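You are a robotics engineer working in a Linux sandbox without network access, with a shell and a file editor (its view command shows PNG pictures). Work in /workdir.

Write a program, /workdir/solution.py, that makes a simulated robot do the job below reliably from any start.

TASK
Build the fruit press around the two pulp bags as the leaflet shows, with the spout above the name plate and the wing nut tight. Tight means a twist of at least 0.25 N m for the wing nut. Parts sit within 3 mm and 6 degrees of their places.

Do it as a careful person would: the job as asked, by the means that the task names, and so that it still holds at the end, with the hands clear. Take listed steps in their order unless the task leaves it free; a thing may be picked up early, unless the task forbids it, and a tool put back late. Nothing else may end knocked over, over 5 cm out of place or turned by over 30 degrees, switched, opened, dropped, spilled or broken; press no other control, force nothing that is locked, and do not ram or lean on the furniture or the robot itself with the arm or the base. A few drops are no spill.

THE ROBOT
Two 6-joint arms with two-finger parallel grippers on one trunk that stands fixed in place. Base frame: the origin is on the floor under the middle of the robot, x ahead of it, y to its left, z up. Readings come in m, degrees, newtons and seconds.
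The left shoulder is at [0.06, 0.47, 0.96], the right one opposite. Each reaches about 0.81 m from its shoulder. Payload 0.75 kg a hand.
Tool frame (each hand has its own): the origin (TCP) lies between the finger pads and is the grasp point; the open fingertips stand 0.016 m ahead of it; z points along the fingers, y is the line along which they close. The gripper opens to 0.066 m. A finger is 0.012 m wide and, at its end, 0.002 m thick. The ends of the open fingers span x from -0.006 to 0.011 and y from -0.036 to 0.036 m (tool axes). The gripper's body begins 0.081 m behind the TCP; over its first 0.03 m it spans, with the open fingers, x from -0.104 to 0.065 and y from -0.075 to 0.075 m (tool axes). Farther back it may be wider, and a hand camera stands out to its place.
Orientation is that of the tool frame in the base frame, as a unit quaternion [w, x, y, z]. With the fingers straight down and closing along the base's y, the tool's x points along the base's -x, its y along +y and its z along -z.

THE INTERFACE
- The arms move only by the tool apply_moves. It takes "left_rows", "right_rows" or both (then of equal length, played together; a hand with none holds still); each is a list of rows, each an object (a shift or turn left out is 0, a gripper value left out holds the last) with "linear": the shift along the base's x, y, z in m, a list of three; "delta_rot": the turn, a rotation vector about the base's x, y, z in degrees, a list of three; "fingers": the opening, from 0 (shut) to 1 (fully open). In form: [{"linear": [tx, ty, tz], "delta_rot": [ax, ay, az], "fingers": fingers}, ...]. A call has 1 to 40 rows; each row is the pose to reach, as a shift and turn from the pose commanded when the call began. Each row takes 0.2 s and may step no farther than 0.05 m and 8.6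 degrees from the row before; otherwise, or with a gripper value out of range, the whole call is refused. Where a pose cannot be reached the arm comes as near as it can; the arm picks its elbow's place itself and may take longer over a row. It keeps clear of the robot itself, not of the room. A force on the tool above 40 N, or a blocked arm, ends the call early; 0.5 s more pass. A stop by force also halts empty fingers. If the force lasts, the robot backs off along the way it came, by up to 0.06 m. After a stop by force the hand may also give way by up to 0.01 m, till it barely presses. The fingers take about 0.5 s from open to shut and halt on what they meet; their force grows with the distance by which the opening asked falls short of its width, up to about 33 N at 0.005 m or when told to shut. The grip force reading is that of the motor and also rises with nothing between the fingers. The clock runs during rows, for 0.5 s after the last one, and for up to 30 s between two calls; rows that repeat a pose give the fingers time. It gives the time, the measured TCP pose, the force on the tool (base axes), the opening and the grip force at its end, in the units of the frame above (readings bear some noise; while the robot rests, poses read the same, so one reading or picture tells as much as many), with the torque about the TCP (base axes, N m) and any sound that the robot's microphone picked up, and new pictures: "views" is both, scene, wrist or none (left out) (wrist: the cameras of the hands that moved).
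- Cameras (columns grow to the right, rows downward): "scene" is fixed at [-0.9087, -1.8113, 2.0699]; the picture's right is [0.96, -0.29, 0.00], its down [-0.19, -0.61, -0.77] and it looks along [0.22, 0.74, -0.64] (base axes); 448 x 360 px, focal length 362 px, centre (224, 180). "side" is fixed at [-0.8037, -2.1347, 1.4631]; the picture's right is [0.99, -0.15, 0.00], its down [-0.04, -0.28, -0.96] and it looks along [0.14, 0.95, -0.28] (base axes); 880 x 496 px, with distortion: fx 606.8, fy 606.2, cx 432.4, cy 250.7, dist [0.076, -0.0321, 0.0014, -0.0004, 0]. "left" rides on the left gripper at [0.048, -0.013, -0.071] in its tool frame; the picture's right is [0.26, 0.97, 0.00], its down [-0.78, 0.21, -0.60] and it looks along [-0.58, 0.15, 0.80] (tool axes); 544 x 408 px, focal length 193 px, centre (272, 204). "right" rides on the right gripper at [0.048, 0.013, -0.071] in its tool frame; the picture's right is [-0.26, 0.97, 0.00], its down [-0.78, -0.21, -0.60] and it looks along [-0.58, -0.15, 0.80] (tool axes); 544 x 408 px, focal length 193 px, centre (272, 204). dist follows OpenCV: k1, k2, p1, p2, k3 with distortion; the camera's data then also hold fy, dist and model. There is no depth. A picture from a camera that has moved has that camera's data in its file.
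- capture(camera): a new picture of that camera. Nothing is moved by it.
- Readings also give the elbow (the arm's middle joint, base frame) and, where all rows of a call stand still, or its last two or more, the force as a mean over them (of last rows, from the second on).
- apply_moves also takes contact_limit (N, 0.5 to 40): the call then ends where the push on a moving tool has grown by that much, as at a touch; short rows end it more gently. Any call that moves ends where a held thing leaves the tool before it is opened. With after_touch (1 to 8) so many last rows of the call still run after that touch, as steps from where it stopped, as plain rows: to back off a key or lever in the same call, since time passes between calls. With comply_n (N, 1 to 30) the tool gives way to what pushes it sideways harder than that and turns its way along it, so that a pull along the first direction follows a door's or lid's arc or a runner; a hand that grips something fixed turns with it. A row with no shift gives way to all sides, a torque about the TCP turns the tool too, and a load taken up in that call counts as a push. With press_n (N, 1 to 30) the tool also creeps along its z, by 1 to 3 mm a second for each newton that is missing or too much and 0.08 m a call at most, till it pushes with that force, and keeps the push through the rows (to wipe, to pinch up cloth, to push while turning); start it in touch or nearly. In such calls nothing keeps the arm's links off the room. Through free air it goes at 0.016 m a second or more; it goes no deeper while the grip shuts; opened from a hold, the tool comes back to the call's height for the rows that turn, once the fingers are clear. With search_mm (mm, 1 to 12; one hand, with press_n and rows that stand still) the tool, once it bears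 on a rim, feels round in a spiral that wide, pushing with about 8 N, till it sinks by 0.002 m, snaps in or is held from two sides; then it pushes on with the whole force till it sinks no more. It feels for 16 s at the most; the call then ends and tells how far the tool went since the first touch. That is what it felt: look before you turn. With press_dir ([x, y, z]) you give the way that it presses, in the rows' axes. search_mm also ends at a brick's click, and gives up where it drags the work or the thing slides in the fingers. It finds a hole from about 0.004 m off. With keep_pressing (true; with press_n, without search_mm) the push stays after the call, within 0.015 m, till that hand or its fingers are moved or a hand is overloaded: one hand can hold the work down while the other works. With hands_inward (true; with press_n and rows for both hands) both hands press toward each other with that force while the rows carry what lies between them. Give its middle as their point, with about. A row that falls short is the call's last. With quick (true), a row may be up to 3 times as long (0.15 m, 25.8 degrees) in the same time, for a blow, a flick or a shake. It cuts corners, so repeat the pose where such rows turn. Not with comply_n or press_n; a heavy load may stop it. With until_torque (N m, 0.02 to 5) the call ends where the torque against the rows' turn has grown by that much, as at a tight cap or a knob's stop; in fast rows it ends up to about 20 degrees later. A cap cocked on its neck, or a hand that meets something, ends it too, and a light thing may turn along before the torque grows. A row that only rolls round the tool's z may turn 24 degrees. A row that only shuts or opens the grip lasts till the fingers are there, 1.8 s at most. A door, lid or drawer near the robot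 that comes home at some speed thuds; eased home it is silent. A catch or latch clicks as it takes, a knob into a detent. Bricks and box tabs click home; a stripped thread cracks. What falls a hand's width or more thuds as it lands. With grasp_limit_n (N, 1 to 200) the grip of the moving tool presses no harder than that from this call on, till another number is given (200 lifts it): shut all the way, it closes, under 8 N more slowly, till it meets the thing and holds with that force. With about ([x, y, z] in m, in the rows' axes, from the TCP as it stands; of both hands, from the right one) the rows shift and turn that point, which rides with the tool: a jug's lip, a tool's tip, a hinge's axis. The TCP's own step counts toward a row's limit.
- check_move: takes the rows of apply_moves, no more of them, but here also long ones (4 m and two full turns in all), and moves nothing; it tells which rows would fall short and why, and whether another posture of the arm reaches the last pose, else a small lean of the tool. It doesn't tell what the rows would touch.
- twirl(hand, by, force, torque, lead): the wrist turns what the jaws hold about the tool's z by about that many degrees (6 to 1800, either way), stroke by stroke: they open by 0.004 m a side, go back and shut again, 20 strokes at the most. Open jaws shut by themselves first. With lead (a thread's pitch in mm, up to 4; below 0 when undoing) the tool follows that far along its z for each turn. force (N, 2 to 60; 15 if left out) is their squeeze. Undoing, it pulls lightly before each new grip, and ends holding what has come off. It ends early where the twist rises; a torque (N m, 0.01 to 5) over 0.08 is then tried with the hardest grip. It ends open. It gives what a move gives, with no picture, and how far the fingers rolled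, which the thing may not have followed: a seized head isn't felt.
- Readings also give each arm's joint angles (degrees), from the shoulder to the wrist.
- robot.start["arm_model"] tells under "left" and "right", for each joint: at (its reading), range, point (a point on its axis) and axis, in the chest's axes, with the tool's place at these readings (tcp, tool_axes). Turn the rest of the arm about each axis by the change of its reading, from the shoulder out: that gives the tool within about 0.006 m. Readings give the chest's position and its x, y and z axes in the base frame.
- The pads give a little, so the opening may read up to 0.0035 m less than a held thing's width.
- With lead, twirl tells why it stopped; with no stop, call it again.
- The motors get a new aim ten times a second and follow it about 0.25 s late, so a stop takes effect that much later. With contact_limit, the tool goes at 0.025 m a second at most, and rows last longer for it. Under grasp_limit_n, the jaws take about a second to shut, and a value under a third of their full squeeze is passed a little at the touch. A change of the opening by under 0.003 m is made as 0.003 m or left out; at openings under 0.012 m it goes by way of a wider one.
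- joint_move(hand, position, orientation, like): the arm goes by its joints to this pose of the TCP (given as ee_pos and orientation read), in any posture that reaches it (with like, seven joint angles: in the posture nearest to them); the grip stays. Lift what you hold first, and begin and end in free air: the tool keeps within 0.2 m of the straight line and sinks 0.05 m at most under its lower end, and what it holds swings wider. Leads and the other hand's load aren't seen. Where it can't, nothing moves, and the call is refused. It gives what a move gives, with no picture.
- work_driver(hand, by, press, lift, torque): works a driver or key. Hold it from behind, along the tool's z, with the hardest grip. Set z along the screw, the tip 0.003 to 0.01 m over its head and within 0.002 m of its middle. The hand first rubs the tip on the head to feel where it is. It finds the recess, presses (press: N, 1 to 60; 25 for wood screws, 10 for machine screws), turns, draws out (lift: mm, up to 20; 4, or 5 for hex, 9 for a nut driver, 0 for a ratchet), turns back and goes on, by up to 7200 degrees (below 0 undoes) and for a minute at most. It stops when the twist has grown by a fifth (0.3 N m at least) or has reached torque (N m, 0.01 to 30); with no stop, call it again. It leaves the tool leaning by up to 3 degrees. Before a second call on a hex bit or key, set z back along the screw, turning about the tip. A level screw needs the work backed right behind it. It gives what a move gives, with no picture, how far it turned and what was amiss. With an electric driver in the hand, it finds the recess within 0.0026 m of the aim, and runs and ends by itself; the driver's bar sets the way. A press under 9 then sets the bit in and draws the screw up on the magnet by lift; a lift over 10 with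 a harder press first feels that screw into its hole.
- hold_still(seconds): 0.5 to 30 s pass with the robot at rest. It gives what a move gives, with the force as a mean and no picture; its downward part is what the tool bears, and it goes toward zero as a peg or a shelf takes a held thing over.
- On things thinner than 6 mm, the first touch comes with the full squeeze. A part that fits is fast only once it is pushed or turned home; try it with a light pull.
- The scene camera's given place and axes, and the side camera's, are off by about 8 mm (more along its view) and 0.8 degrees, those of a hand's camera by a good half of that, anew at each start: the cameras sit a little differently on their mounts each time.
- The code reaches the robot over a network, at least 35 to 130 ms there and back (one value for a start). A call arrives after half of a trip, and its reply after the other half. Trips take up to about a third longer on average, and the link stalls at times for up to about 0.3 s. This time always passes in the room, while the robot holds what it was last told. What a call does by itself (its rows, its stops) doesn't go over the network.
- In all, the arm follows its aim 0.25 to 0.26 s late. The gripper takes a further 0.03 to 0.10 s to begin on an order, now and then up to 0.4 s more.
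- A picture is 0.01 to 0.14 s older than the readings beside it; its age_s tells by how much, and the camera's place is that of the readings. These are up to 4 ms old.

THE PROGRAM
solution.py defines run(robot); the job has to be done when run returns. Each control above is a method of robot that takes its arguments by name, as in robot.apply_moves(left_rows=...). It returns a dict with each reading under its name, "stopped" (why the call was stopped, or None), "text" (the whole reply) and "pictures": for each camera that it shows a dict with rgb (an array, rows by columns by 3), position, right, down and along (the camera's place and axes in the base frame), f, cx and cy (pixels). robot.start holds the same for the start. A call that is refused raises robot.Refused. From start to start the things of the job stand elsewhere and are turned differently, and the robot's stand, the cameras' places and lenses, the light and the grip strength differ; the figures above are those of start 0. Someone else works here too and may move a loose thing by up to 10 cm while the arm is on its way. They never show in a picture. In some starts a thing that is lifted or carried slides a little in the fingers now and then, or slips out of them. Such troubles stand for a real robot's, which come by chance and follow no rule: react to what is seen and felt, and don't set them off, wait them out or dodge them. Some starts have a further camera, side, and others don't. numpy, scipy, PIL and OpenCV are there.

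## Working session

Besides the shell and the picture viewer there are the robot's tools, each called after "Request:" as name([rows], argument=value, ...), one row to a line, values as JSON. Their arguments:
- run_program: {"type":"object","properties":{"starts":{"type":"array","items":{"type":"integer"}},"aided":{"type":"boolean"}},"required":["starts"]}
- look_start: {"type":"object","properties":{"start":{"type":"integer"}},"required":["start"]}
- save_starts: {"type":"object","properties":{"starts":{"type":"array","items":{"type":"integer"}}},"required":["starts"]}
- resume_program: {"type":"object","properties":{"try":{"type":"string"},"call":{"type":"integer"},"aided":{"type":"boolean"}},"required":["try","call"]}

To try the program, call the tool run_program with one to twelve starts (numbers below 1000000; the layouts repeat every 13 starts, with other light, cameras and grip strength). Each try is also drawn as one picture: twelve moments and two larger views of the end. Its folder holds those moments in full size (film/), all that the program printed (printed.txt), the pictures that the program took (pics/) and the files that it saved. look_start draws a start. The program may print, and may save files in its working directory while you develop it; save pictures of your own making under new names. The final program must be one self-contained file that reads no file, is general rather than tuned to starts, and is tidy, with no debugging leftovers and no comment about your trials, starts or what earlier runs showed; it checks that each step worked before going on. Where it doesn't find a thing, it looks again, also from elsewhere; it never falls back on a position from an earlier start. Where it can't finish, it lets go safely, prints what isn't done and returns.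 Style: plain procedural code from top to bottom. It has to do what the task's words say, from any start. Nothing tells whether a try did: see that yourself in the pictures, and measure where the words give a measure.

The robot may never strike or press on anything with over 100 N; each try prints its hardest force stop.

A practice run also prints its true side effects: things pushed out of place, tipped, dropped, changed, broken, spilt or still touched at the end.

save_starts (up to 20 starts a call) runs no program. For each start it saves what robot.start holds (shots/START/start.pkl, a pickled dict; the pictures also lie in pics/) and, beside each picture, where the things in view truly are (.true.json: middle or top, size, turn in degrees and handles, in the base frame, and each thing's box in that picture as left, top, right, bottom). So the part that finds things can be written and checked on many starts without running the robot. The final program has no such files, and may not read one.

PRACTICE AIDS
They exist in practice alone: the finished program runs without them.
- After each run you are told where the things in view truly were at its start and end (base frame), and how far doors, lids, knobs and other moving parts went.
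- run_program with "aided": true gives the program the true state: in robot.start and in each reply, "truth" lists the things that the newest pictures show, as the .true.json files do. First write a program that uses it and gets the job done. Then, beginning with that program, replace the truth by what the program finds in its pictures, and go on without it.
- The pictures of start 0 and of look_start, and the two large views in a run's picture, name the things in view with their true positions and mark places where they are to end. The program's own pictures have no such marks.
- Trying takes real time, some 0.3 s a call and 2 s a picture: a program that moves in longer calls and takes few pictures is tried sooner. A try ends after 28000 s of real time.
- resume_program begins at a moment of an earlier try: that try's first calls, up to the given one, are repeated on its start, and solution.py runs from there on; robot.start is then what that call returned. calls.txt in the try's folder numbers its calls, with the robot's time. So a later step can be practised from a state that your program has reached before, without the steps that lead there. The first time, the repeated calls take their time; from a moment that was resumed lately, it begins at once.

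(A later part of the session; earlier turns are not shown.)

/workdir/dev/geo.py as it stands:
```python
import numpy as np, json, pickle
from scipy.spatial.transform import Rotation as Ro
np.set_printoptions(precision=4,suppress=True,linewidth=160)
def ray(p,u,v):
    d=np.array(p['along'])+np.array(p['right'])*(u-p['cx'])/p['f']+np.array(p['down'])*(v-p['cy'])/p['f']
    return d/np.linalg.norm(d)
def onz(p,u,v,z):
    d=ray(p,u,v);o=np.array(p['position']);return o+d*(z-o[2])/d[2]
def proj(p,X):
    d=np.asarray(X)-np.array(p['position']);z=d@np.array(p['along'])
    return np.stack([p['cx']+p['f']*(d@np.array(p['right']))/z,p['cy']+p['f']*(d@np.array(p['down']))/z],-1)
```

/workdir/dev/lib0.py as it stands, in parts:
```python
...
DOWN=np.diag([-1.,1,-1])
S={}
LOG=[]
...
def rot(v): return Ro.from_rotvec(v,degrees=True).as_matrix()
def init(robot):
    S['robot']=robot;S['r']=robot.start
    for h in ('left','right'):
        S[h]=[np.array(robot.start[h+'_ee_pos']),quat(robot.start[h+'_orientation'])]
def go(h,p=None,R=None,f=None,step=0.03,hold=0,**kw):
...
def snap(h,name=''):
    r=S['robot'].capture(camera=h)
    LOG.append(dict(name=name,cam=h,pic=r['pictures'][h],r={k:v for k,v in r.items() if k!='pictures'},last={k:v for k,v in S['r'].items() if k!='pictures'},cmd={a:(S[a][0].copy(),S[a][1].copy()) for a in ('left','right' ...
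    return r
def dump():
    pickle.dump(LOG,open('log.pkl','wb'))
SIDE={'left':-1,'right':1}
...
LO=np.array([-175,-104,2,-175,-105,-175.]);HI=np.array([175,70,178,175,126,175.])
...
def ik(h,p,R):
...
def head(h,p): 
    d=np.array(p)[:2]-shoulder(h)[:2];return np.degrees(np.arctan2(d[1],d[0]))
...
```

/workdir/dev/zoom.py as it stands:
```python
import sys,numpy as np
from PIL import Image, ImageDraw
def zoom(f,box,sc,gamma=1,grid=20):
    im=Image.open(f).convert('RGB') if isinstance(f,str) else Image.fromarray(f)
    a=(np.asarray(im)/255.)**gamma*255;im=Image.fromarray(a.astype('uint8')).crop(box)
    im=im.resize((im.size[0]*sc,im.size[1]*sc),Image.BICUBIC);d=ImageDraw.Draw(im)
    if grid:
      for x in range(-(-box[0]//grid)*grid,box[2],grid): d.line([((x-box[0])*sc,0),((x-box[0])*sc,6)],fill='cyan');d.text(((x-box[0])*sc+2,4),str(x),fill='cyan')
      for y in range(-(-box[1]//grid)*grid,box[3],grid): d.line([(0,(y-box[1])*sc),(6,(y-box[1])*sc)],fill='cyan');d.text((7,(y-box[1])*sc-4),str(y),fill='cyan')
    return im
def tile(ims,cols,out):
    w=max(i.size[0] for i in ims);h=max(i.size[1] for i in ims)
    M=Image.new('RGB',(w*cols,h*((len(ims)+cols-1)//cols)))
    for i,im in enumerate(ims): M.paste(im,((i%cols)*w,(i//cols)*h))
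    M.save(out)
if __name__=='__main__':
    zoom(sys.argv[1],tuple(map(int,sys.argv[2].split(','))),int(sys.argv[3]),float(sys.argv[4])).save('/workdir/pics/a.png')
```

View /workdir/pics/a.png

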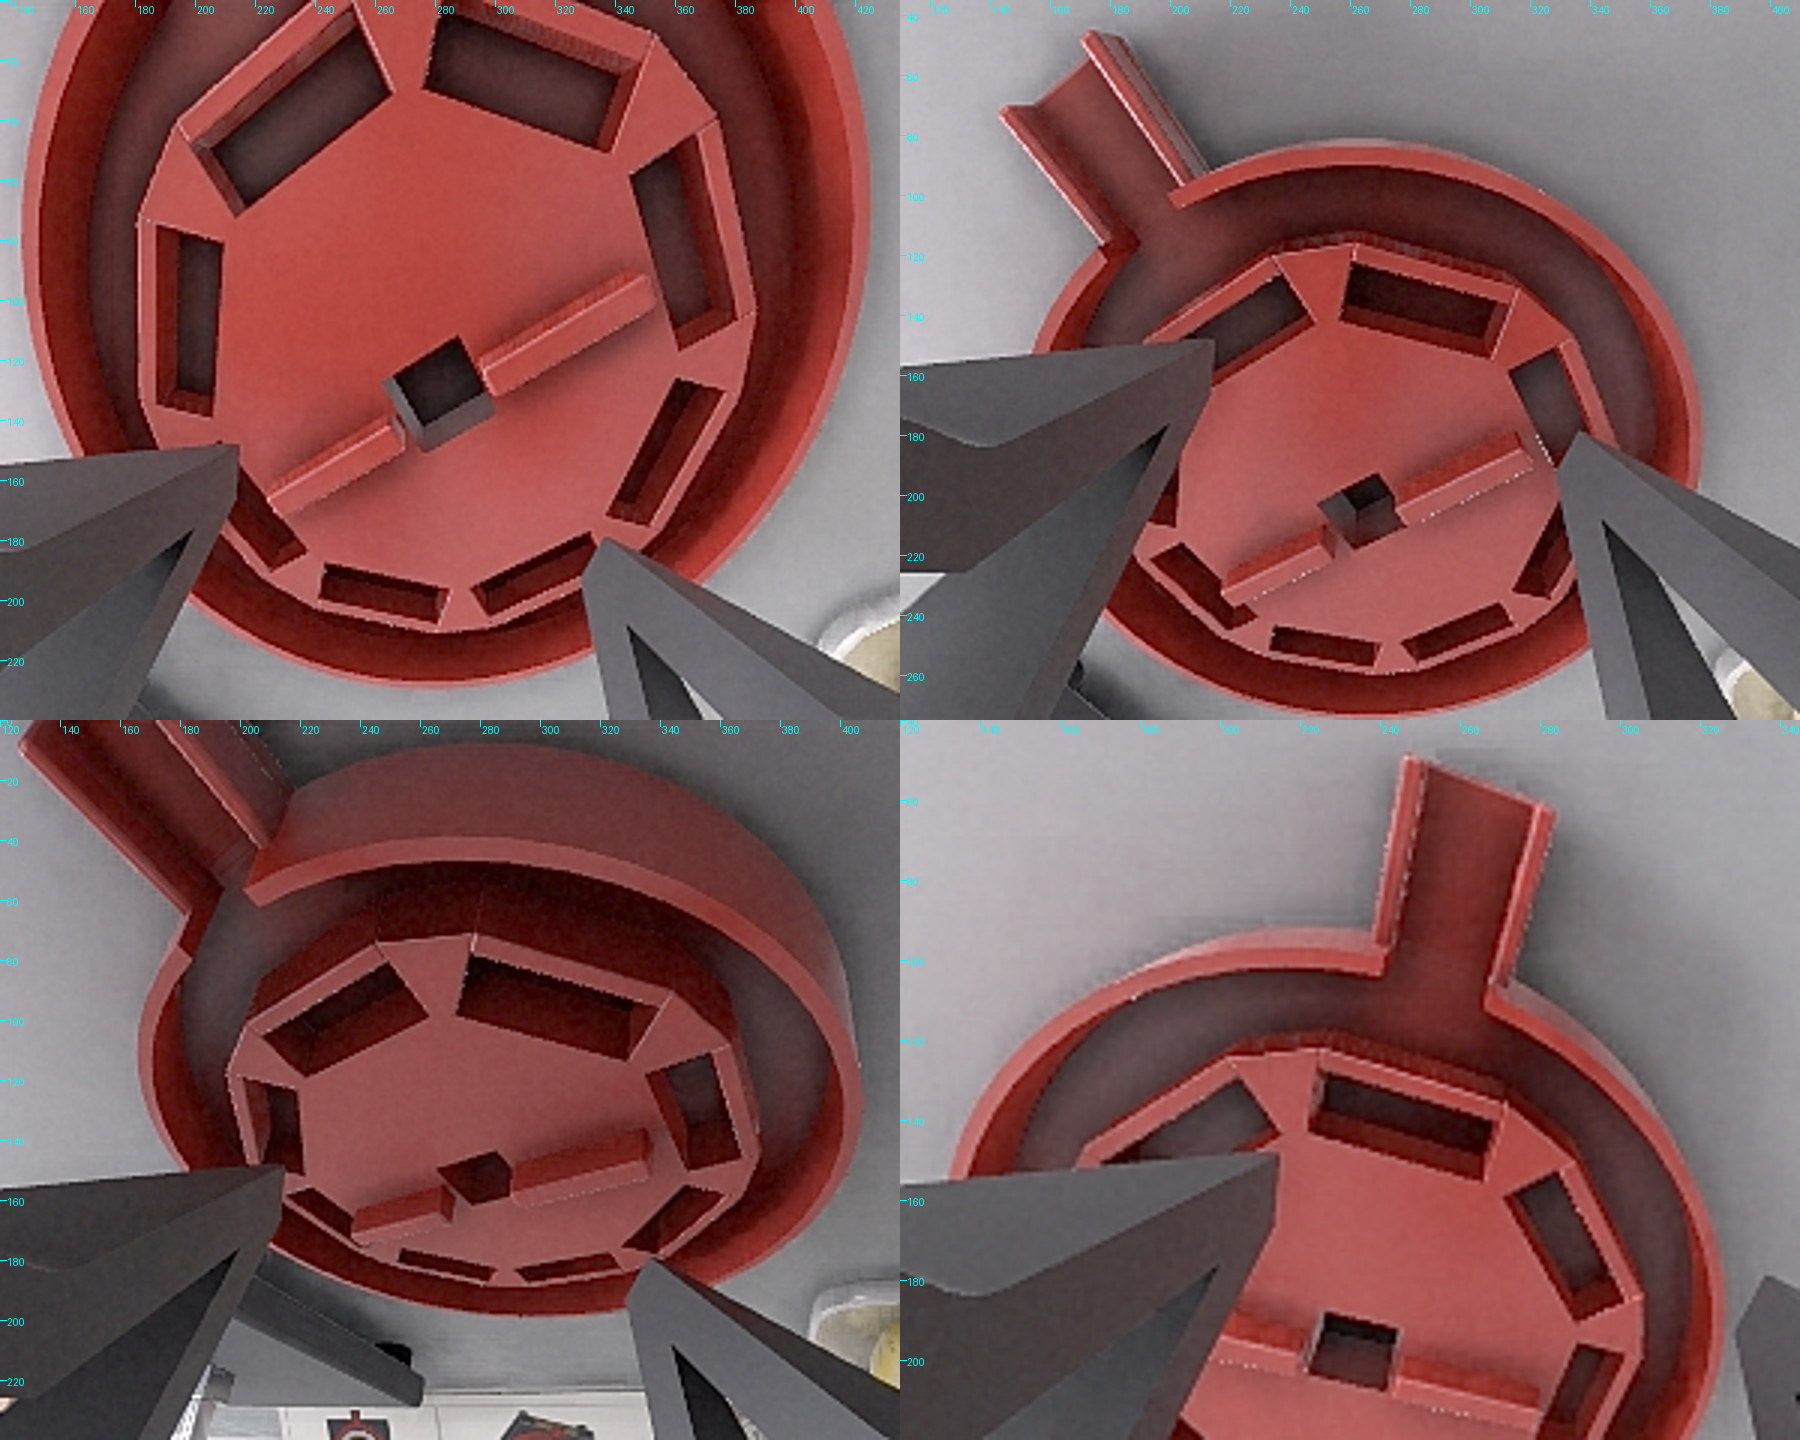

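```bash
cd /workdir/dev; cat > ba0.py <<'E'
from geo import *
from scipy.optimize import least_squares
lg=pickle.load(open('../runs/003_start1/log.pkl','rb'))
P=[lg[i]['pic'] for i in (3,4,5,6)]
off=[(135,0,3,0,0),(110,35,3,900,0),(120,0,3,0,720),(120,40,4,900,720)]
names='ri ro w hp sq rb0 rb1 rbh ow owr sl sw sh gap'.split()
x0=np.array([42,54,16,16,7,9,38,22,16,57,98,11,14,9.])
def pts(x):
    d=dict(zip(names,x/1000));o={}
    for k in range(8):
        R=Ro.from_rotvec([0,0,45*k],degrees=True).as_matrix()
        for n,(a,b) in dict(a=(d['ri'],-d['w']),b=(d['ri'],d['w']),c=(d['ro'],d['w']),d=(d['ro'],-d['w']),e=(d['owr'],d['ow']),f=(d['owr'],-d['ow'])).items(): o[f'{k}{n}']=R@[a,b,d['hp']]
    for n,(a,b) in dict(a=(1,-1),b=(1,1),c=(-1,1),d=(-1,-1)).items(): o['s'+n]=np.array([a*d['sq'],b*d['sq'],d['hp']])
    o['r0']=[0,-d['rb1'],d['rbh']];o['r1']=[0,-d['rb0'],d['rbh']];o['r2']=[0,d['rb0'],d['rbh']];o['r3']=[0,d['rb1'],d['rbh']]
    o['t-']=[d['sl'],-d['sw'],d['sh']];o['t+']=[d['sl'],d['sw'],d['sh']]
    o['g-']=[np.sqrt(.075**2-d['gap']**2),-d['gap'],.026];o['g+']=[np.sqrt(.075**2-d['gap']**2),d['gap'],.026]
    return o
obs=[{'0a':(394,94),'0b':(236,216),'0c':(189,142),'7b':(424,88),'7a':(611,153),'7d':(644,60),'7f':(654,36),'6b':(631,172),'6a':(678,351),'6c':(699,130),'6d':(738,321),'1a':(223,242),'1b':(212,416),'1c':(158,401),'1d':(158,222),'sa':(457,337),'sb':(382,379),'sc':(423,453),'sd':(495,414),'r0':(652,302),'r1':(497,391),'r2':(402,447),'r3':(277,513),'3a':(325,563),'3b':(449,590),'4a':(470,588),'4b':(590,532),'5a':(607,516),'5b':(677,378)},
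{'0a':(1314,323),'7b':(1339,319),'7a':(1493,359),'7c':(1352,260),'7d':(1512,305),'7e':(1356,245),'7f':(1517,290),'sa':(1378,474),'sb':(1317,504),'sc':(1352,549),'r0':(1530,465),'r1':(1407,521),'r2':(1335,556),'r3':(1228,603),'3a':(1274,626),'3b':(1380,646),'4a':(1401,645),'4b':(1505,602),'t-':(1091,32),'t+':(1000,111),'g-':(1168,195),'g+':(1099,252)},
{'0a':(429,1017),'0b':(302,1076),'7b':(457,1014),'7a':(630,1061),'7c':(470,955),'7d':(661,1011),'7e':(475,934),'7f':(671,994),'sa':(494,1152),'sb':(437,1168),'sc':(469,1205),'r0':(651,1170),'r1':(514,1203),'r2':(452,1218),'r3':(355,1242),'g-':(243,884),'g+':(178,944),'6b':(646,1072),'6a':(688,1169)},
{'0a':(1483,1182),'0b':(1308,1128),'0c':(1319,1068),'0d':(1498,1122),'7b':(1503,1195),'7a':(1573,1322),'1a':(1281,1127),'sa':(1401,1326),'sb':(1320,1310),'t-':(1556,811),'t+':(1403,755),'g-':(1492,987),'g+':(1389,953)}]
def cams(x):
    out=[]
    for i,p in enumerate(P):
        v=x[14+6*i:20+6*i];R=Ro.from_rotvec(v[3:],degrees=True).as_matrix()
        out.append(dict(p,position=p['position']+v[:3]/1000,right=R@p['right'],down=R@p['down'],along=R@p['along']))
    return out
R0=Ro.from_rotvec([0,0,-175],degrees=True).as_matrix();c=np.array([.482,.125,.75])-R0@[.0115,0,0]
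def res(x):
    o=pts(x[:14]);r=[]
    for p,ob,(a,b,s,e,f) in zip(cams(x),obs,off):
        for k,(u,v) in ob.items(): r+=list(proj(p,R0@o[k]+c)-[a+(u-e)/s,b+(v-f)/s])
    return np.r_[r,x[14:]*.01]
s=least_squares(res,np.r_[x0,np.zeros(24)],loss='soft_l1')
print(dict(zip(names,s.x.round(2).tolist())));print(s.x[14:].reshape(4,6),np.abs(s.fun).mean())
pickle.dump(cams(s.x),open('pan_cams.pkl','wb'))
E
python3 ba0.py; python3 -c "import cv2,scipy;print(cv2.__version__,scipy.__version__)"; pip list 2>/dev/null | head -30
```

```text
{'ri': 43.82, 'ro': 54.74, 'w': 15.57, 'hp': 22.07, 'sq': 8.27, 'rb0': 9.46, 'rb1': 39.57, 'rbh': 31.56, 'ow': 15.49, 'owr': 57.67, 'sl': 97.93, 'sw': 10.6, 'sh': 17.8, 'gap': 8.0}
[[-3.9995  1.1045  8.6283  0.8076 -1.4321 -1.824 ]
 [-2.4168  1.0546  8.6769  0.6233 -1.0204 -2.2916]
 [-7.2308  2.4132  6.9286  1.7051 -2.5651 -1.3871]
 [-1.4099 -1.5479 10.6129  1.1198  0.0484 -1.8086]] 0.40911421954939503
4.12.0 1.16.1
```

```bash
cd /workdir/dev; cat > vis.py <<'E'
import numpy as np, cv2, pickle
from scipy.spatial.transform import Rotation
from scipy.spatial import ConvexHull
np.set_printoptions(precision=3,suppress=True,linewidth=170)
MM=0.001
def turn(v): return Rotation.from_rotvec(v,degrees=True).as_matrix()
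def rz(a): return turn([0,0,a])
def ry(a): return turn([0,a,0])
def frame(p=(0,0,0),R=None):
    T=np.eye(4);T[:3,3]=p
    if R is not None: T[:3,:3]=R
    return T
def inv(T): return frame(-T[:3,:3].T@T[:3,3],T[:3,:3].T)
def apply(T,X): return np.asarray(X)@T[:3,:3].T+T[:3,3]
def nudge(T,v): return frame(T[:3,3]+v[:3],turn(v[3:])@T[:3,:3])
def gap(A,B): return np.r_[A[:3,3]-B[:3,3],Rotation.from_matrix(A[:3,:3]@B[:3,:3].T).as_rotvec(degrees=True)]
# all lengths in mm
ANY,BRIGHT,WARM=0,1,2
def line(a,b,side=(0,0,0),kind=ANY,step=3.0,n=None):
    a,b=np.array(a,float),np.array(b,float);L=np.linalg.norm(b-a);n=n or max(2,int(L/step+.37))
    s=(np.arange(n)[:,None]+.7)/(n+.4)
    return np.c_[a+s*(b-a),np.tile(np.r_[(b-a)/L,side,kind],(n,1))]
def circle(r,z,out=0,kind=ANY,n=48,a0=0,a1=360):
    a=np.radians(a0+(a1-a0)*(np.arange(n)+.5)/n);c,s,o=np.cos(a),np.sin(a),np.zeros(n)
    return np.c_[r*c,r*s,o+z,-s,c,o,out*c,out*s,o,o+kind]
def oblong(x0,x1,y0,y1,z,out=0,kind=ANY,step=3.0):
    return np.vstack([line((x0,y0,z),(x1,y0,z),(0,-out,0),kind,step),line((x0,y1,z),(x1,y1,z),(0,out,0),kind,step),
                      line((x0,y0,z),(x0,y1,z),(-out,0,0),kind,step),line((x1,y0,z),(x1,y1,z),(out,0,0),kind,step)])
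def moved(E,T): return np.c_[apply(T,E[:,:3]),E[:,3:6]@T[:3,:3].T,E[:,6:9]@T[:3,:3].T,E[:,9]]
def hull(P): return np.unique(ConvexHull(P).equations.round(6),axis=0)
def block(x0,x1,y0,y1,z0,z1): return np.array([[-1,0,0,x0],[1,0,0,-x1],[0,-1,0,y0],[0,1,0,-y1],[0,0,-1,z0],[0,0,1,-z1]],float)
def drum(r,z0,z1,n=24):
    a=np.arange(n)*2*np.pi/n
    return np.vstack([np.c_[np.cos(a),np.sin(a),0*a,0*a-r*np.cos(np.pi/n)],[[0,0,-1,z0],[0,0,1,-z1]]])
def ring(r0,r1,z0,z1,n=20):
    return [hull([(r*np.cos(a),r*np.sin(a),z) for a in (k*2*np.pi/n,(k+1)*2*np.pi/n) for r in (r0/np.cos(np.pi/n),r1) for z in (z0,z1)]) for k in range(n)]
def hidden(X,eye,bodies,slack=0.3):
    out=np.zeros(len(X),bool)
    for solids,T in bodies:
        P=apply(inv(T),X);e=apply(inv(T),eye)
        for H in solids:
            a=P@H[:,:3].T+H[:,3]+slack;b=H[:,:3]@e+H[:,3]+slack
            t=a/np.where(np.abs(a-b)<1e-9,1e-9,a-b)
            enter=np.where(a>0,np.where(b>0,2,t),0).max(1);leave=np.where((a<=0)&(b>0),t,1).min(1)
            out|=enter<leave
    return out
def view_of(p):
    R=Rotation.from_matrix(np.c_[p['right'],p['down'],p['along']]).as_matrix()
    return dict(rgb=p['rgb'],img=np.asarray(p['rgb'],np.float32),f=p['f'],c=np.array([p['cx'],p['cy']])-.5,cam=frame(np.array(p['position'])*1000,R))
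def project(view,X,cam=None):
    Y=apply(inv(view['cam'] if cam is None else cam),X)
    return view['c']+view['f']*Y[...,:2]/np.maximum(Y[...,2:],1)
def outline(model,T,eye):
    E=[model['edges']];e=apply(inv(T),eye);d=np.hypot(e[0],e[1])
    for r,z0,z1,kind in model.get('rods',()):
        if d>r*1.05:
            for s in (-1,1):
                a=np.arctan2(e[1],e[0])+s*np.arccos(r/d);c,s=np.cos(a),np.sin(a)
                E.append(line((r*c,r*s,z0),(r*c,r*s,z1),(-c,-s,0),kind))
    return np.vstack(E)
def seen(view,model,T,bodies=()):
    eye=view['cam'][:3,3];E=outline(model,T,eye);W=moved(E,T)
    u=project(view,W[:,:3]);t=project(view,W[:,:3]+W[:,3:6]*.1)-u;s=project(view,W[:,:3]+W[:,6:9]*.1)-u
    n=np.c_[t[:,1],-t[:,0]];n/=np.linalg.norm(n,axis=1)[:,None]+1e-12
    n*=np.where((n*s).sum(1)<0,-1,1)[:,None]
    h,w=view['img'].shape[:2]
    ok=(u[:,0]>3)&(u[:,0]<w-4)&(u[:,1]>3)&(u[:,1]<h-4)&(apply(inv(view['cam']),W[:,:3])[:,2]>5)
    ok[ok]=~hidden(W[ok,:3],eye,[(model['solids'],T),*bodies])
    if 'mask' in view: ok[ok]=~view['mask'][u[ok,1].round().astype(int),u[ok,0].round().astype(int)]
    return E[ok],u[ok],n[ok],np.flatnonzero(ok)
def responses(view,u,n,kind,reach):
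    s=np.arange(-reach-1,reach+1.01,.5)
    prof=0
    for k in (-1,0,1):
        g=(u[:,None]+s[:,None]*n[:,None]+k*np.c_[-n[:,1],n[:,0]][:,None]).astype(np.float32)
        prof=prof+cv2.remap(view['img'],g[...,0],g[...,1],cv2.INTER_CUBIC,borderMode=cv2.BORDER_REPLICATE)/3
    d=(prof[:,3:-1]-prof[:,1:-3])+.5*(prof[:,4:]-prof[:,:-4])
    d/=prof.mean((1,2))[:,None,None]+30
    r=np.select([kind[:,None]==BRIGHT,kind[:,None]==WARM],[d@[.6,.3,.1],d@[1,-.2,-.8]],np.sqrt((d*d).mean(2)))
    return s[2:-2],r
def match(view,model,T,bodies=(),reach=4,floor=.04):
    E,u,n,idx=seen(view,model,T,bodies)
    if len(E)==0: return E,n,np.zeros(0),np.zeros(0),idx
    s,r=responses(view,u,n,E[:,9],reach)
    a,b,c=r[:,:-2],r[:,1:-1],r[:,2:]
    peak=(b>a)&(b>=c)&(b>floor)
    score=np.where(peak,np.sqrt(np.abs(b))*np.exp(-.5*(s[1:-1]/(.7*reach))**2),0)
    k=score.argmax(1);i=np.arange(len(k));a,b,c=a[i,k],b[i,k],c[i,k]
    off=s[1:-1][k]+.25*(a-c)/np.minimum(a-2*b+c,-1e-9)
    w=np.where(score[i,k]>0,np.clip(b/.15,0,1),0)
    return E,n,(u*n).sum(1)+np.where(w>0,off,0),w,idx
def draw(view,items,box=None,sc=3,gamma=.8):
    from PIL import Image,ImageDraw
    pts=[seen(view,m,T,b)[1] for m,T,b in items];U=np.vstack(pts)
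    if box is None: box=(max(0,int(U[:,0].min())-12),max(0,int(U[:,1].min())-12),min(544,int(U[:,0].max())+12),min(408,int(U[:,1].max())+12))
    from zoom import zoom
    im=zoom(view['rgb'],box,sc,gamma);d=ImageDraw.Draw(im)
    for P,col in zip(pts,['lime','cyan','yellow','magenta','white']*9):
        for x,y in (P+.5-box[:2])*sc: d.rectangle([x-1,y-1,x,y],fill=col)
    return im
def shape_fit(make,par,free,shots,reaches=(6,4,3,2,2),prior=(10,3),ffree=False,verbose=True):
    """shots: list of [view,T(object),bodies]; frees object pose per shot"""
    from scipy.optimize import least_squares
    par=dict(par);T0=[s[1].copy() for s in shots];v=np.zeros((len(shots),6));nf=len(free);fs=0
    f0=[s[0]['f'] for s in shots]
    sig=np.r_[[prior[0]]*3,[prior[1]]*3] if len(prior)==2 else np.array(prior)
    for reach in reaches:
        m=make(**par);M=[match(s[0],m,s[1],s[2],reach) for s in shots]
        def one(m,i,vi,fs):
            E,n,c,w,idx=M[i];T=nudge(T0[i],vi);vw=dict(shots[i][0],f=f0[i]+fs)
            X=outline(m,T,vw['cam'][:3,3])[idx,:3]
            return np.r_[((project(vw,apply(T,X))*n).sum(1)-c)*np.sqrt(w),vi/sig*.3]
        for it in range(4):
            m=make(**par);ms=[make(**dict(par,**{k:par[k]+1e-3})) for k in free]
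            N=nf+1+6*len(shots);A=np.zeros((N,N));B=np.zeros(N);rs=[]
            for i in range(len(shots)):
                r=one(m,i,v[i],fs);rs.append(r[:-6][M[i][3]>0])
                J=np.array([one(mm,i,v[i],fs)-r for mm in ms]+[one(m,i,v[i],fs+1e-3)-r]+[one(m,i,v[i]+e*1e-3,fs)-r for e in np.eye(6)]).T/1e-3
                W=1/(1+(r/(.2*reach))**2);W[-6:]=1;ix=np.r_[:nf+1,nf+1+6*i:nf+7+6*i]
                A[np.ix_(ix,ix)]+=J.T@(J*W[:,None]);B[ix]+=J.T@(W*r)
            A[nf,nf]+=0 if ffree else 1e12;A[:nf,:nf]+=np.eye(nf)*.3
            d=-np.linalg.solve(A,B)
            for k,e in zip(free,d): par[k]+=e
            fs+=d[nf];v+=d[nf+1:].reshape(-1,6)
        for s,T,vi,f in zip(shots,T0,v,f0): s[1]=nudge(T,vi);s[0]['f']=f+fs
    if verbose:
        sd=np.sqrt(np.diag(np.linalg.inv(A)))*.4
        print(' '.join(f'{k}={par[k]:.2f}({e:.2f})' for k,e in zip(free,sd)),'df',round(fs,2),'med',np.round([np.median(np.abs(r)) for r in rs],2))
    return par
def dark_mask(view):
    g=cv2.GaussianBlur(view['img'],(0,0),1);m=((g.max(2)-g.min(2)<12)&(g.max(2)<95)).astype(np.uint8)
    m[:135]=0;m=cv2.morphologyEx(m,cv2.MORPH_OPEN,np.ones((9,9)))
    return cv2.dilate(m,np.ones((9,9)))>0
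E
cat > m_pan.py <<'E'
from vis import *
from zoom import tile
def pan(ri=43.8,ro=54.7,w=15.6,hp=16,sq=8.25,R=75,Ri=72,hr=20,owr=57.7,rb0=9.5,rb1=39.6,rbw=2,rbh=26,sl=98,sw=10.6,sh=12):
    slot=np.vstack([oblong(ri,ro,-w,w,hp,1,BRIGHT),line((owr,-w,hp),(owr,w,hp),(-1,0,0),BRIGHT)])
    E=[moved(slot,frame(R=rz(45*k))) for k in range(8)]+[oblong(-sq,sq,-sq,sq,hp,1,BRIGHT),circle(R,hr,-1,ANY,90,8,352),circle(Ri,hr,1,BRIGHT,90,8,352),circle(R,0,-1,WARM,60,10,350)]
    for s in (-1,1):
        E+=[line((76,s*sw,sh),(sl,s*sw,sh),(0,-s,0),WARM),oblong(-rbw,rbw,s*rb0,s*rb1,rbh)]
    return dict(edges=np.vstack(E),solids=[drum(R,0,4),drum(57,0,hp),block(-rbw,rbw,rb0,rb1,0,rbh),block(-rbw,rbw,-rb1,-rb0,0,rbh)]+RIM)
RIM=ring(72,75,0,19.8,24)
if __name__=='__main__':
    cams=pickle.load(open('pan_cams.pkl','rb'));R0=rz(-175);T=frame(np.array([482,125,756])-R0@[11.5,0,0],R0)
    shots=[[view_of(p),T.copy(),[]] for p in cams]
    for s in shots: s[0]['mask']=dark_mask(s[0])
    import inspect
    par={k:v.default for k,v in inspect.signature(pan).parameters.items()}
    par=shape_fit(pan,par,[k for k in par if k not in('R','sl','sw','sh')],shots,(3,2,2,1.5),ffree=True)
    tile([draw(s[0],[(pan(**par),s[1],[])]) for s in shots[1:3]],2,'../pics/a.png')
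E
python3 m_pan.py
```

```text
Traceback (most recent call last):
  File "/workdir/dev/m_pan.py", line 16, in <module>
    par=shape_fit(pan,par,[k for k in par if k not in('R','sl','sw','sh')],shots,(3,2,2,1.5),ffree=True)
  File "/workdir/dev/vis.py", line 117, in shape_fit
    r=one(m,i,v[i],fs);rs.append(r[:-6][M[i][3]>0])
  File "/workdir/dev/vis.py", line 111, in one
    X=outline(m,T,vw['cam'][:3,3])[idx,:3]
      ~~~~~~~~~~~~~~~~~~~~~~~~~~~~^^^^^^^^
IndexError: index 610 is out of bounds for axis 0 with size 610
```

View /workdir/pics/a.png

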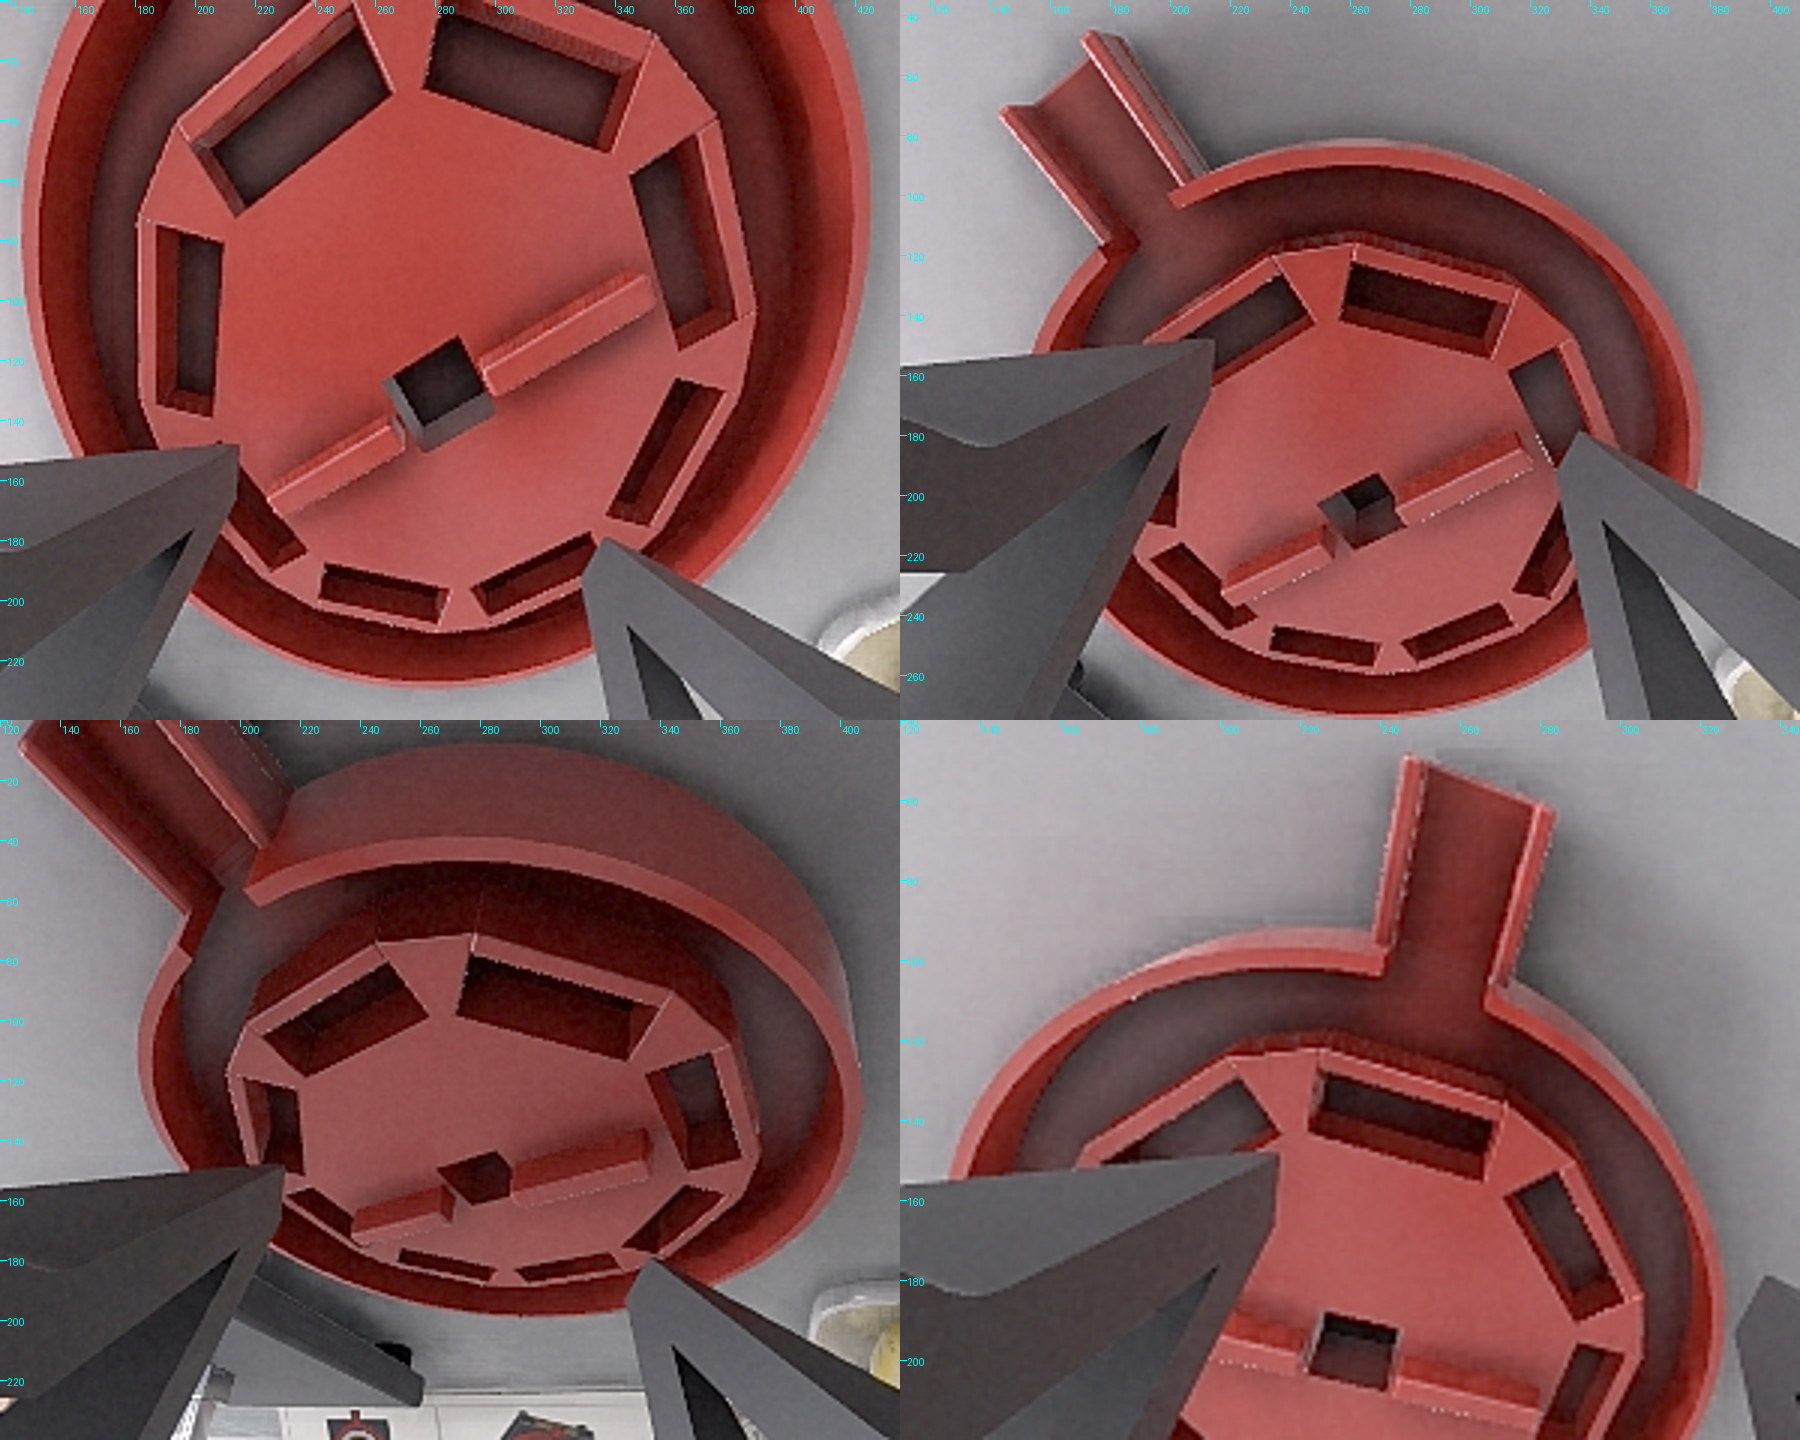

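```bash
cd /workdir/dev; rm ../pics/a.png; python3 - <<'E'
s=open('vis.py').read()
s=s.replace("n=n or max(2,int(L/step+.37))\n","n=n or max(2,int(L/step+.37))\n    if COUNT['on']:\n        if COUNT['i']>=len(COUNT['n']): COUNT['n'].append(n)\n        n=COUNT['n'][COUNT['i']];COUNT['i']+=1\n")
s=s.replace("ANY,BRIGHT,WARM=0,1,2","ANY,BRIGHT,WARM=0,1,2\nCOUNT=dict(on=False,i=0,n=[])")
s=s.replace("    from scipy.optimize import least_squares\n","""    make0=make;COUNT['n']=[]
    def make(**k):
        COUNT['on']=True;COUNT['i']=0;m=make0(**k);COUNT['on']=False;return m
""")
s=s.replace("(-c,-s,0),kind))","(-c,-s,0),kind,n=n))").replace("for r,z0,z1,kind in model","for r,z0,z1,kind,n in model")
s+='''def defaults(f):
    import inspect
    return {k:v.default for k,v in inspect.signature(f).parameters.items()}
'''
open('vis.py','w').write(s)
E
time python3 m_pan.py
```

```text
ri=43.59(0.02) ro=54.66(0.03) w=15.55(0.02) hp=15.13(0.11) sq=8.49(0.04) Ri=72.42(0.02) hr=20.23(0.12) owr=58.04(0.03) rb0=9.65(0.10) rb1=39.70(0.10) rbw=2.51(0.03) rbh=24.51(0.12) df -0.41 med [0.1  0.11 0.11 0.11]
real	0m1.683s
user	0m1.786s
sys	0m0.092s
```

```bash
cd /workdir; cat > dev/e5.py <<'E'
def mount(h):
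    s=SIDE[h];r=np.array([-s*.2562,.9666,0]);a=np.array([-.577,-s*.153,.8025]);return np.array([.048,.013*s,-.071]),np.c_[r,np.cross(a,r),a]
def okpath(h,p,R,sp):
    p0,R0=S[h];dv=Ro.from_matrix(R@R0.T).as_rotvec(degrees=True);last=None
    for t in np.linspace(0,1,25):
        P=p0+(p-p0)*t;Q=rot(dv*t)@R0;q=ik(h,P,Q)
        if q is None or (q<LO+5).any() or (q>HI-5).any() or q[2]<25 or q[4]<18 or abs(q[3])>70: return False
        if last is not None and abs(q-last).max()>40: return False
        last=q
        pts=np.array([[0,.036,.016],[0,-.036,.016],[0,0,0],[-.104,0,-.081],[.065,0,-.06],[0,.075,-.06],[0,-.075,-.06]])@Q.T+P
        if t>.2 and ((pts[:,2]<.86)&(pts[:,0]>.5)&(pts[:,1]<sp[1])).any(): return False
        if pts[:,2].min()<(.825 if h=='left' else .805): return False
        if ((np.linalg.norm(pts[:,:2]-sp[:2],axis=1)<.06)&(pts[:,2]<.985)).any(): return False
    return True
def run(robot):
    init(robot);rng=np.random.default_rng(1)
    T={}
    for t in robot.start['truth']: T.setdefault(t['name'],[]).append(np.array(t['centre']))
    sp=T['press base'][0];base=np.r_[sp[:2],.78];rack=np.mean(T['basket stave'],0)
    jobs=[('left',T['juice pan'][0],'pan')]*22+[('left',base,'base')]*4+[('left',T['basket hoop'][0],'hoop')]*4+[('left',np.mean(T['pulp bag'],0),'bags')]*3
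    jobs+=[('right',base,'base')]*12+[('right',rack,'rack')]*10+[('right',T['pressing plate'][0],'plate')]*4+[('right',x,'spacer') for x in T['spacer block']]*2
    for i,(h,X,name) in enumerate(jobs):
        if i==33: g('left',[.35,.35,1.0],0)
        for k in range(3000):
            R=rz(head(h,X))@rot([rng.uniform(-25,25),-rng.uniform(-20,45),0])@DOWN@rz(rng.uniform(-150,150))
            c,C=mount(h);d=C@[rng.uniform(-.4,.4),rng.uniform(-.65,-.3),1];d/=np.linalg.norm(d)
            p=X-R@(c+d*rng.uniform(.13,.25 if name!='base' else .3))
            if okpath(h,p,R,sp): break
        else: print('none',name);continue
        go(h,p,R,f=[1,1,.7,1,.4,1,.15,1][i%8],hold=2);r=snap(h,name);LOG[-1]['after']={k:v for k,v in robot.hold_still(seconds=.5).items() if k!='pictures'}
    dump()
E
cat dev/lib0.py dev/e5.py | grep -v "print(h,p,'err'" > solution.py
```

```text
(no output)
```

Request:
run_program(starts=[0,3,5,8], aided=true)

```text
start 0: the program ran to its end; ended at 297 s after 190 calls; force stops 0; side effects: none; picture: runs/006_start0/film.png
truly, at the start (base frame, m): press base middle [0.547, 0.023, 0.851], turned -88.0 degrees; juice pan middle [0.541, 0.205, 0.763], turned -86.0 degrees; pulp bag middle [0.634, 0.364, 0.781], turned -2.0 degrees; pulp bag middle [0.636, 0.424, 0.781], turned -2.0 degrees; basket stave middle [0.557, -0.141, 0.798], turned -71.0 degrees; basket stave middle [0.574, -0.19, 0.798], turned -71.0 degrees; basket stave middle [0.591, -0.239, 0.798], turned -71.0 degrees; basket stave middle [0.607, -0.288, 0.798], turned -71.0 degrees; basket stave middle [0.611, -0.123, 0.798], turned -71.0 degrees; basket stave middle [0.627, -0.172, 0.798], turned -71.0 degrees; basket stave middle [0.644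, -0.221, 0.798], turned -71.0 degrees; basket stave middle [0.66, -0.271, 0.798], turned -71.0 degrees; basket hoop middle [0.46, 0.425, 0.758], turned -72.0 degrees; pressing plate middle [0.496, -0.42, 0.765], turned -75.0 degrees; spacer block middle [0.484, -0.102, 0.759], turned -88.0 degrees; spacer block middle [0.484, -0.171, 0.759], turned -106.0 degrees
truly, at the end (base frame, m): press base middle [0.547, 0.023, 0.851], turned -88.0 degrees; juice pan middle [0.541, 0.205, 0.763], turned -86.0 degrees; pulp bag middle [0.634, 0.364, 0.781], turned -2.0 degrees; pulp bag middle [0.636, 0.424, 0.781], turned -2.0 degrees; basket stave middle [0.557, -0.141, 0.798], turned -71.0 degrees; basket stave middle [0.574, -0.19, 0.798], turned -71.0 degrees; basket stave middle [0.591, -0.239, 0.798], turned -71.0 degrees; basket stave middle [0.607, -0.288, 0.798], turned -71.0 degrees; basket stave middle [0.611, -0.123, 0.798], turned -71.0 degrees; basket stave middle [0.627, -0.172, 0.798], turned -71.0 degrees; basket stave middle [0.644, -0.221, 0.798], turned -71.0 degrees; basket stave middle [0.66, -0.271, 0.798], turned -71.0 degrees; basket hoop middle [0.46, 0.425, 0.758], turned -72.0 degrees; pressing plate middle [0.496, -0.42, 0.765], turned -75.0 degrees; spacer block middle [0.484, -0.102, 0.759], turned -88.0 degrees; spacer block middle [0.484, -0.171, 0.759], turned -106.0 degrees

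start 3: the program ran to its end; ended at 290 s after 190 calls; force stops 0; side effects: none; picture: runs/006_start3/film.png
truly, at the start (base frame, m): press base middle [0.561, -0.191, 0.851], turned -86.0 degrees; juice pan middle [0.506, 0.014, 0.763], turned -88.0 degrees; pulp bag middle [0.711, 0.178, 0.781], turned 14.0 degrees; pulp bag middle [0.696, 0.236, 0.781], turned 14.0 degrees; basket stave middle [0.564, -0.336, 0.798], turned -89.0 degrees; basket stave middle [0.565, -0.388, 0.798], turned -89.0 degrees; basket stave middle [0.566, -0.44, 0.798], turned -89.0 degrees; basket stave middle [0.567, -0.492, 0.798], turned -89.0 degrees; basket stave middle [0.62, -0.335, 0.798], turned -89.0 degrees; basket stave middle [0.621, -0.387, 0.798], turned -89.0 degrees; basket stave middle [0.622, -0.439, 0.798], turned -89.0 degrees; basket stave middle [0.623, -0.491, 0.798], turned -89.0 degrees; basket hoop middle [0.419, 0.235, 0.758], turned -88.0 degrees; pressing plate middle [0.537, -0.585, 0.765], turned -79.0 degrees; spacer block middle [0.402, -0.247, 0.759], turned -91.0 degrees; spacer block middle [0.49, -0.349, 0.759], turned -91.0 degrees
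truly, at the end (base frame, m): press base middle [0.561, -0.191, 0.851], turned -86.0 degrees; juice pan middle [0.506, 0.014, 0.763], turned -88.0 degrees; pulp bag middle [0.711, 0.178, 0.781], turned 14.0 degrees; pulp bag middle [0.696, 0.236, 0.781], turned 14.0 degrees; basket stave middle [0.564, -0.336, 0.798], turned -89.0 degrees; basket stave middle [0.565, -0.388, 0.798], turned -89.0 degrees; basket stave middle [0.566, -0.44, 0.798], turned -89.0 degrees; basket stave middle [0.567, -0.492, 0.798], turned -89.0 degrees; basket stave middle [0.62, -0.335, 0.798], turned -89.0 degrees; basket stave middle [0.621, -0.387, 0.798], turned -89.0 degrees; basket stave middle [0.622, -0.439, 0.798], turned -89.0 degrees; basket stave middle [0.623, -0.491, 0.798], turned -89.0 degrees; basket hoop middle [0.419, 0.235, 0.758], turned -88.0 degrees; pressing plate middle [0.537, -0.585, 0.765], turned -79.0 degrees; spacer block middle [0.402, -0.247, 0.759], turned -91.0 degrees; spacer block middle [0.49, -0.349, 0.759], turned -91.0 degrees

start 5: the program ran to its end; ended at 306 s after 190 calls; force stops 0; side effects: none; picture: runs/006_start5/film.png
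truly, at the start (base frame, m): press base middle [0.523, -0.067, 0.851], turned -84.0 degrees; juice pan middle [0.545, 0.111, 0.763], turned -90.0 degrees; pulp bag middle [0.648, 0.262, 0.781], turned 6.0 degrees; pulp bag middle [0.642, 0.321, 0.781], turned 6.0 degrees; basket stave middle [0.591, -0.237, 0.798], turned -97.0 degrees; basket stave middle [0.585, -0.288, 0.798], turned -97.0 degrees; basket stave middle [0.578, -0.34, 0.798], turned -97.0 degrees; basket stave middle [0.572, -0.392, 0.798], turned -97.0 degrees; basket stave middle [0.647, -0.244, 0.798], turned -97.0 degrees; basket stave middle [0.64, -0.295, 0.798], turned -97.0 degrees; basket stave middle [0.634, -0.347, 0.798], turned -97.0 degrees; basket stave middle [0.628, -0.398, 0.798], turned -97.0 degrees; basket hoop middle [0.48, 0.294, 0.758], turned -67.0 degrees; pressing plate middle [0.532, -0.521, 0.765], turned -66.0 degrees; spacer block middle [0.384, -0.112, 0.759], turned -69.0 degrees; spacer block middle [0.38, -0.203, 0.759], turned -86.0 degrees
truly, at the end (base frame, m): press base middle [0.523, -0.067, 0.851], turned -84.0 degrees; juice pan middle [0.545, 0.111, 0.763], turned -90.0 degrees; pulp bag middle [0.648, 0.262, 0.781], turned 6.0 degrees; pulp bag middle [0.642, 0.321, 0.781], turned 6.0 degrees; basket stave middle [0.591, -0.237, 0.798], turned -97.0 degrees; basket stave middle [0.585, -0.288, 0.798], turned -97.0 degrees; basket stave middle [0.578, -0.34, 0.798], turned -97.0 degrees; basket stave middle [0.572, -0.392, 0.798], turned -97.0 degrees; basket stave middle [0.647, -0.244, 0.798], turned -97.0 degrees; basket stave middle [0.64, -0.295, 0.798], turned -97.0 degrees; basket stave middle [0.634, -0.347, 0.798], turned -97.0 degrees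; basket stave middle [0.628, -0.398, 0.798], turned -97.0 degrees; basket hoop middle [0.48, 0.294, 0.758], turned -67.0 degrees; pressing plate middle [0.532, -0.521, 0.765], turned -66.0 degrees; spacer block middle [0.384, -0.112, 0.759], turned -69.0 degrees; spacer block middle [0.339, -0.166, 0.759], turned -80.0 degrees

start 8: the program ran to its end; ended at 290 s after 190 calls; force stops 0; side effects: none; picture: runs/006_start8/film.png
truly, at the start (base frame, m): press base middle [0.498, -0.068, 0.851], turned -72.0 degrees; juice pan middle [0.528, 0.125, 0.763], turned -90.0 degrees; pulp bag middle [0.639, 0.257, 0.781], turned 1.0 degrees; pulp bag middle [0.638, 0.317, 0.781], turned 1.0 degrees; basket stave middle [0.575, -0.22, 0.798], turned -85.0 degrees; basket stave middle [0.579, -0.272, 0.798], turned -85.0 degrees; basket stave middle [0.584, -0.324, 0.798], turned -85.0 degrees; basket stave middle [0.588, -0.376, 0.798], turned -85.0 degrees; basket stave middle [0.631, -0.216, 0.798], turned -85.0 degrees; basket stave middle [0.635, -0.267, 0.798], turned -85.0 degrees; basket stave middle [0.639, -0.319, 0.798], turned -85.0 degrees; basket stave middle [0.644, -0.371, 0.798], turned -85.0 degrees; basket hoop middle [0.489, 0.331, 0.758], turned -55.0 degrees; pressing plate middle [0.526, -0.523, 0.765], turned -87.0 degrees; spacer block middle [0.455, -0.228, 0.759], turned -83.0 degrees; spacer block middle [0.488, -0.319, 0.759], turned -84.0 degrees
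truly, at the end (base frame, m): press base middle [0.498, -0.068, 0.851], turned -72.0 degrees; juice pan middle [0.528, 0.125, 0.763], turned -90.0 degrees; pulp bag middle [0.639, 0.257, 0.781], turned 1.0 degrees; pulp bag middle [0.638, 0.317, 0.781], turned 1.0 degrees; basket stave middle [0.575, -0.22, 0.798], turned -85.0 degrees; basket stave middle [0.579, -0.272, 0.798], turned -85.0 degrees; basket stave middle [0.584, -0.324, 0.798], turned -85.0 degrees; basket stave middle [0.588, -0.376, 0.798], turned -85.0 degrees; basket stave middle [0.631, -0.216, 0.798], turned -85.0 degrees; basket stave middle [0.635, -0.267, 0.798], turned -85.0 degrees; basket stave middle [0.639, -0.319, 0.798], turned -85.0 degrees; basket stave middle [0.644, -0.371, 0.798], turned -85.0 degrees; basket hoop middle [0.489, 0.331, 0.758], turned -55.0 degrees; pressing plate middle [0.526, -0.523, 0.765], turned -87.0 degrees; spacer block middle [0.455, -0.228, 0.759], turned -83.0 degrees; spacer block middle [0.488, -0.319, 0.759], turned -84.0 degrees
```

```bash
ls /workdir/runs
```

```text
002_start1
003_start1
004_start1
005_start1
006_start0
006_start3
006_start5
006_start8
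```

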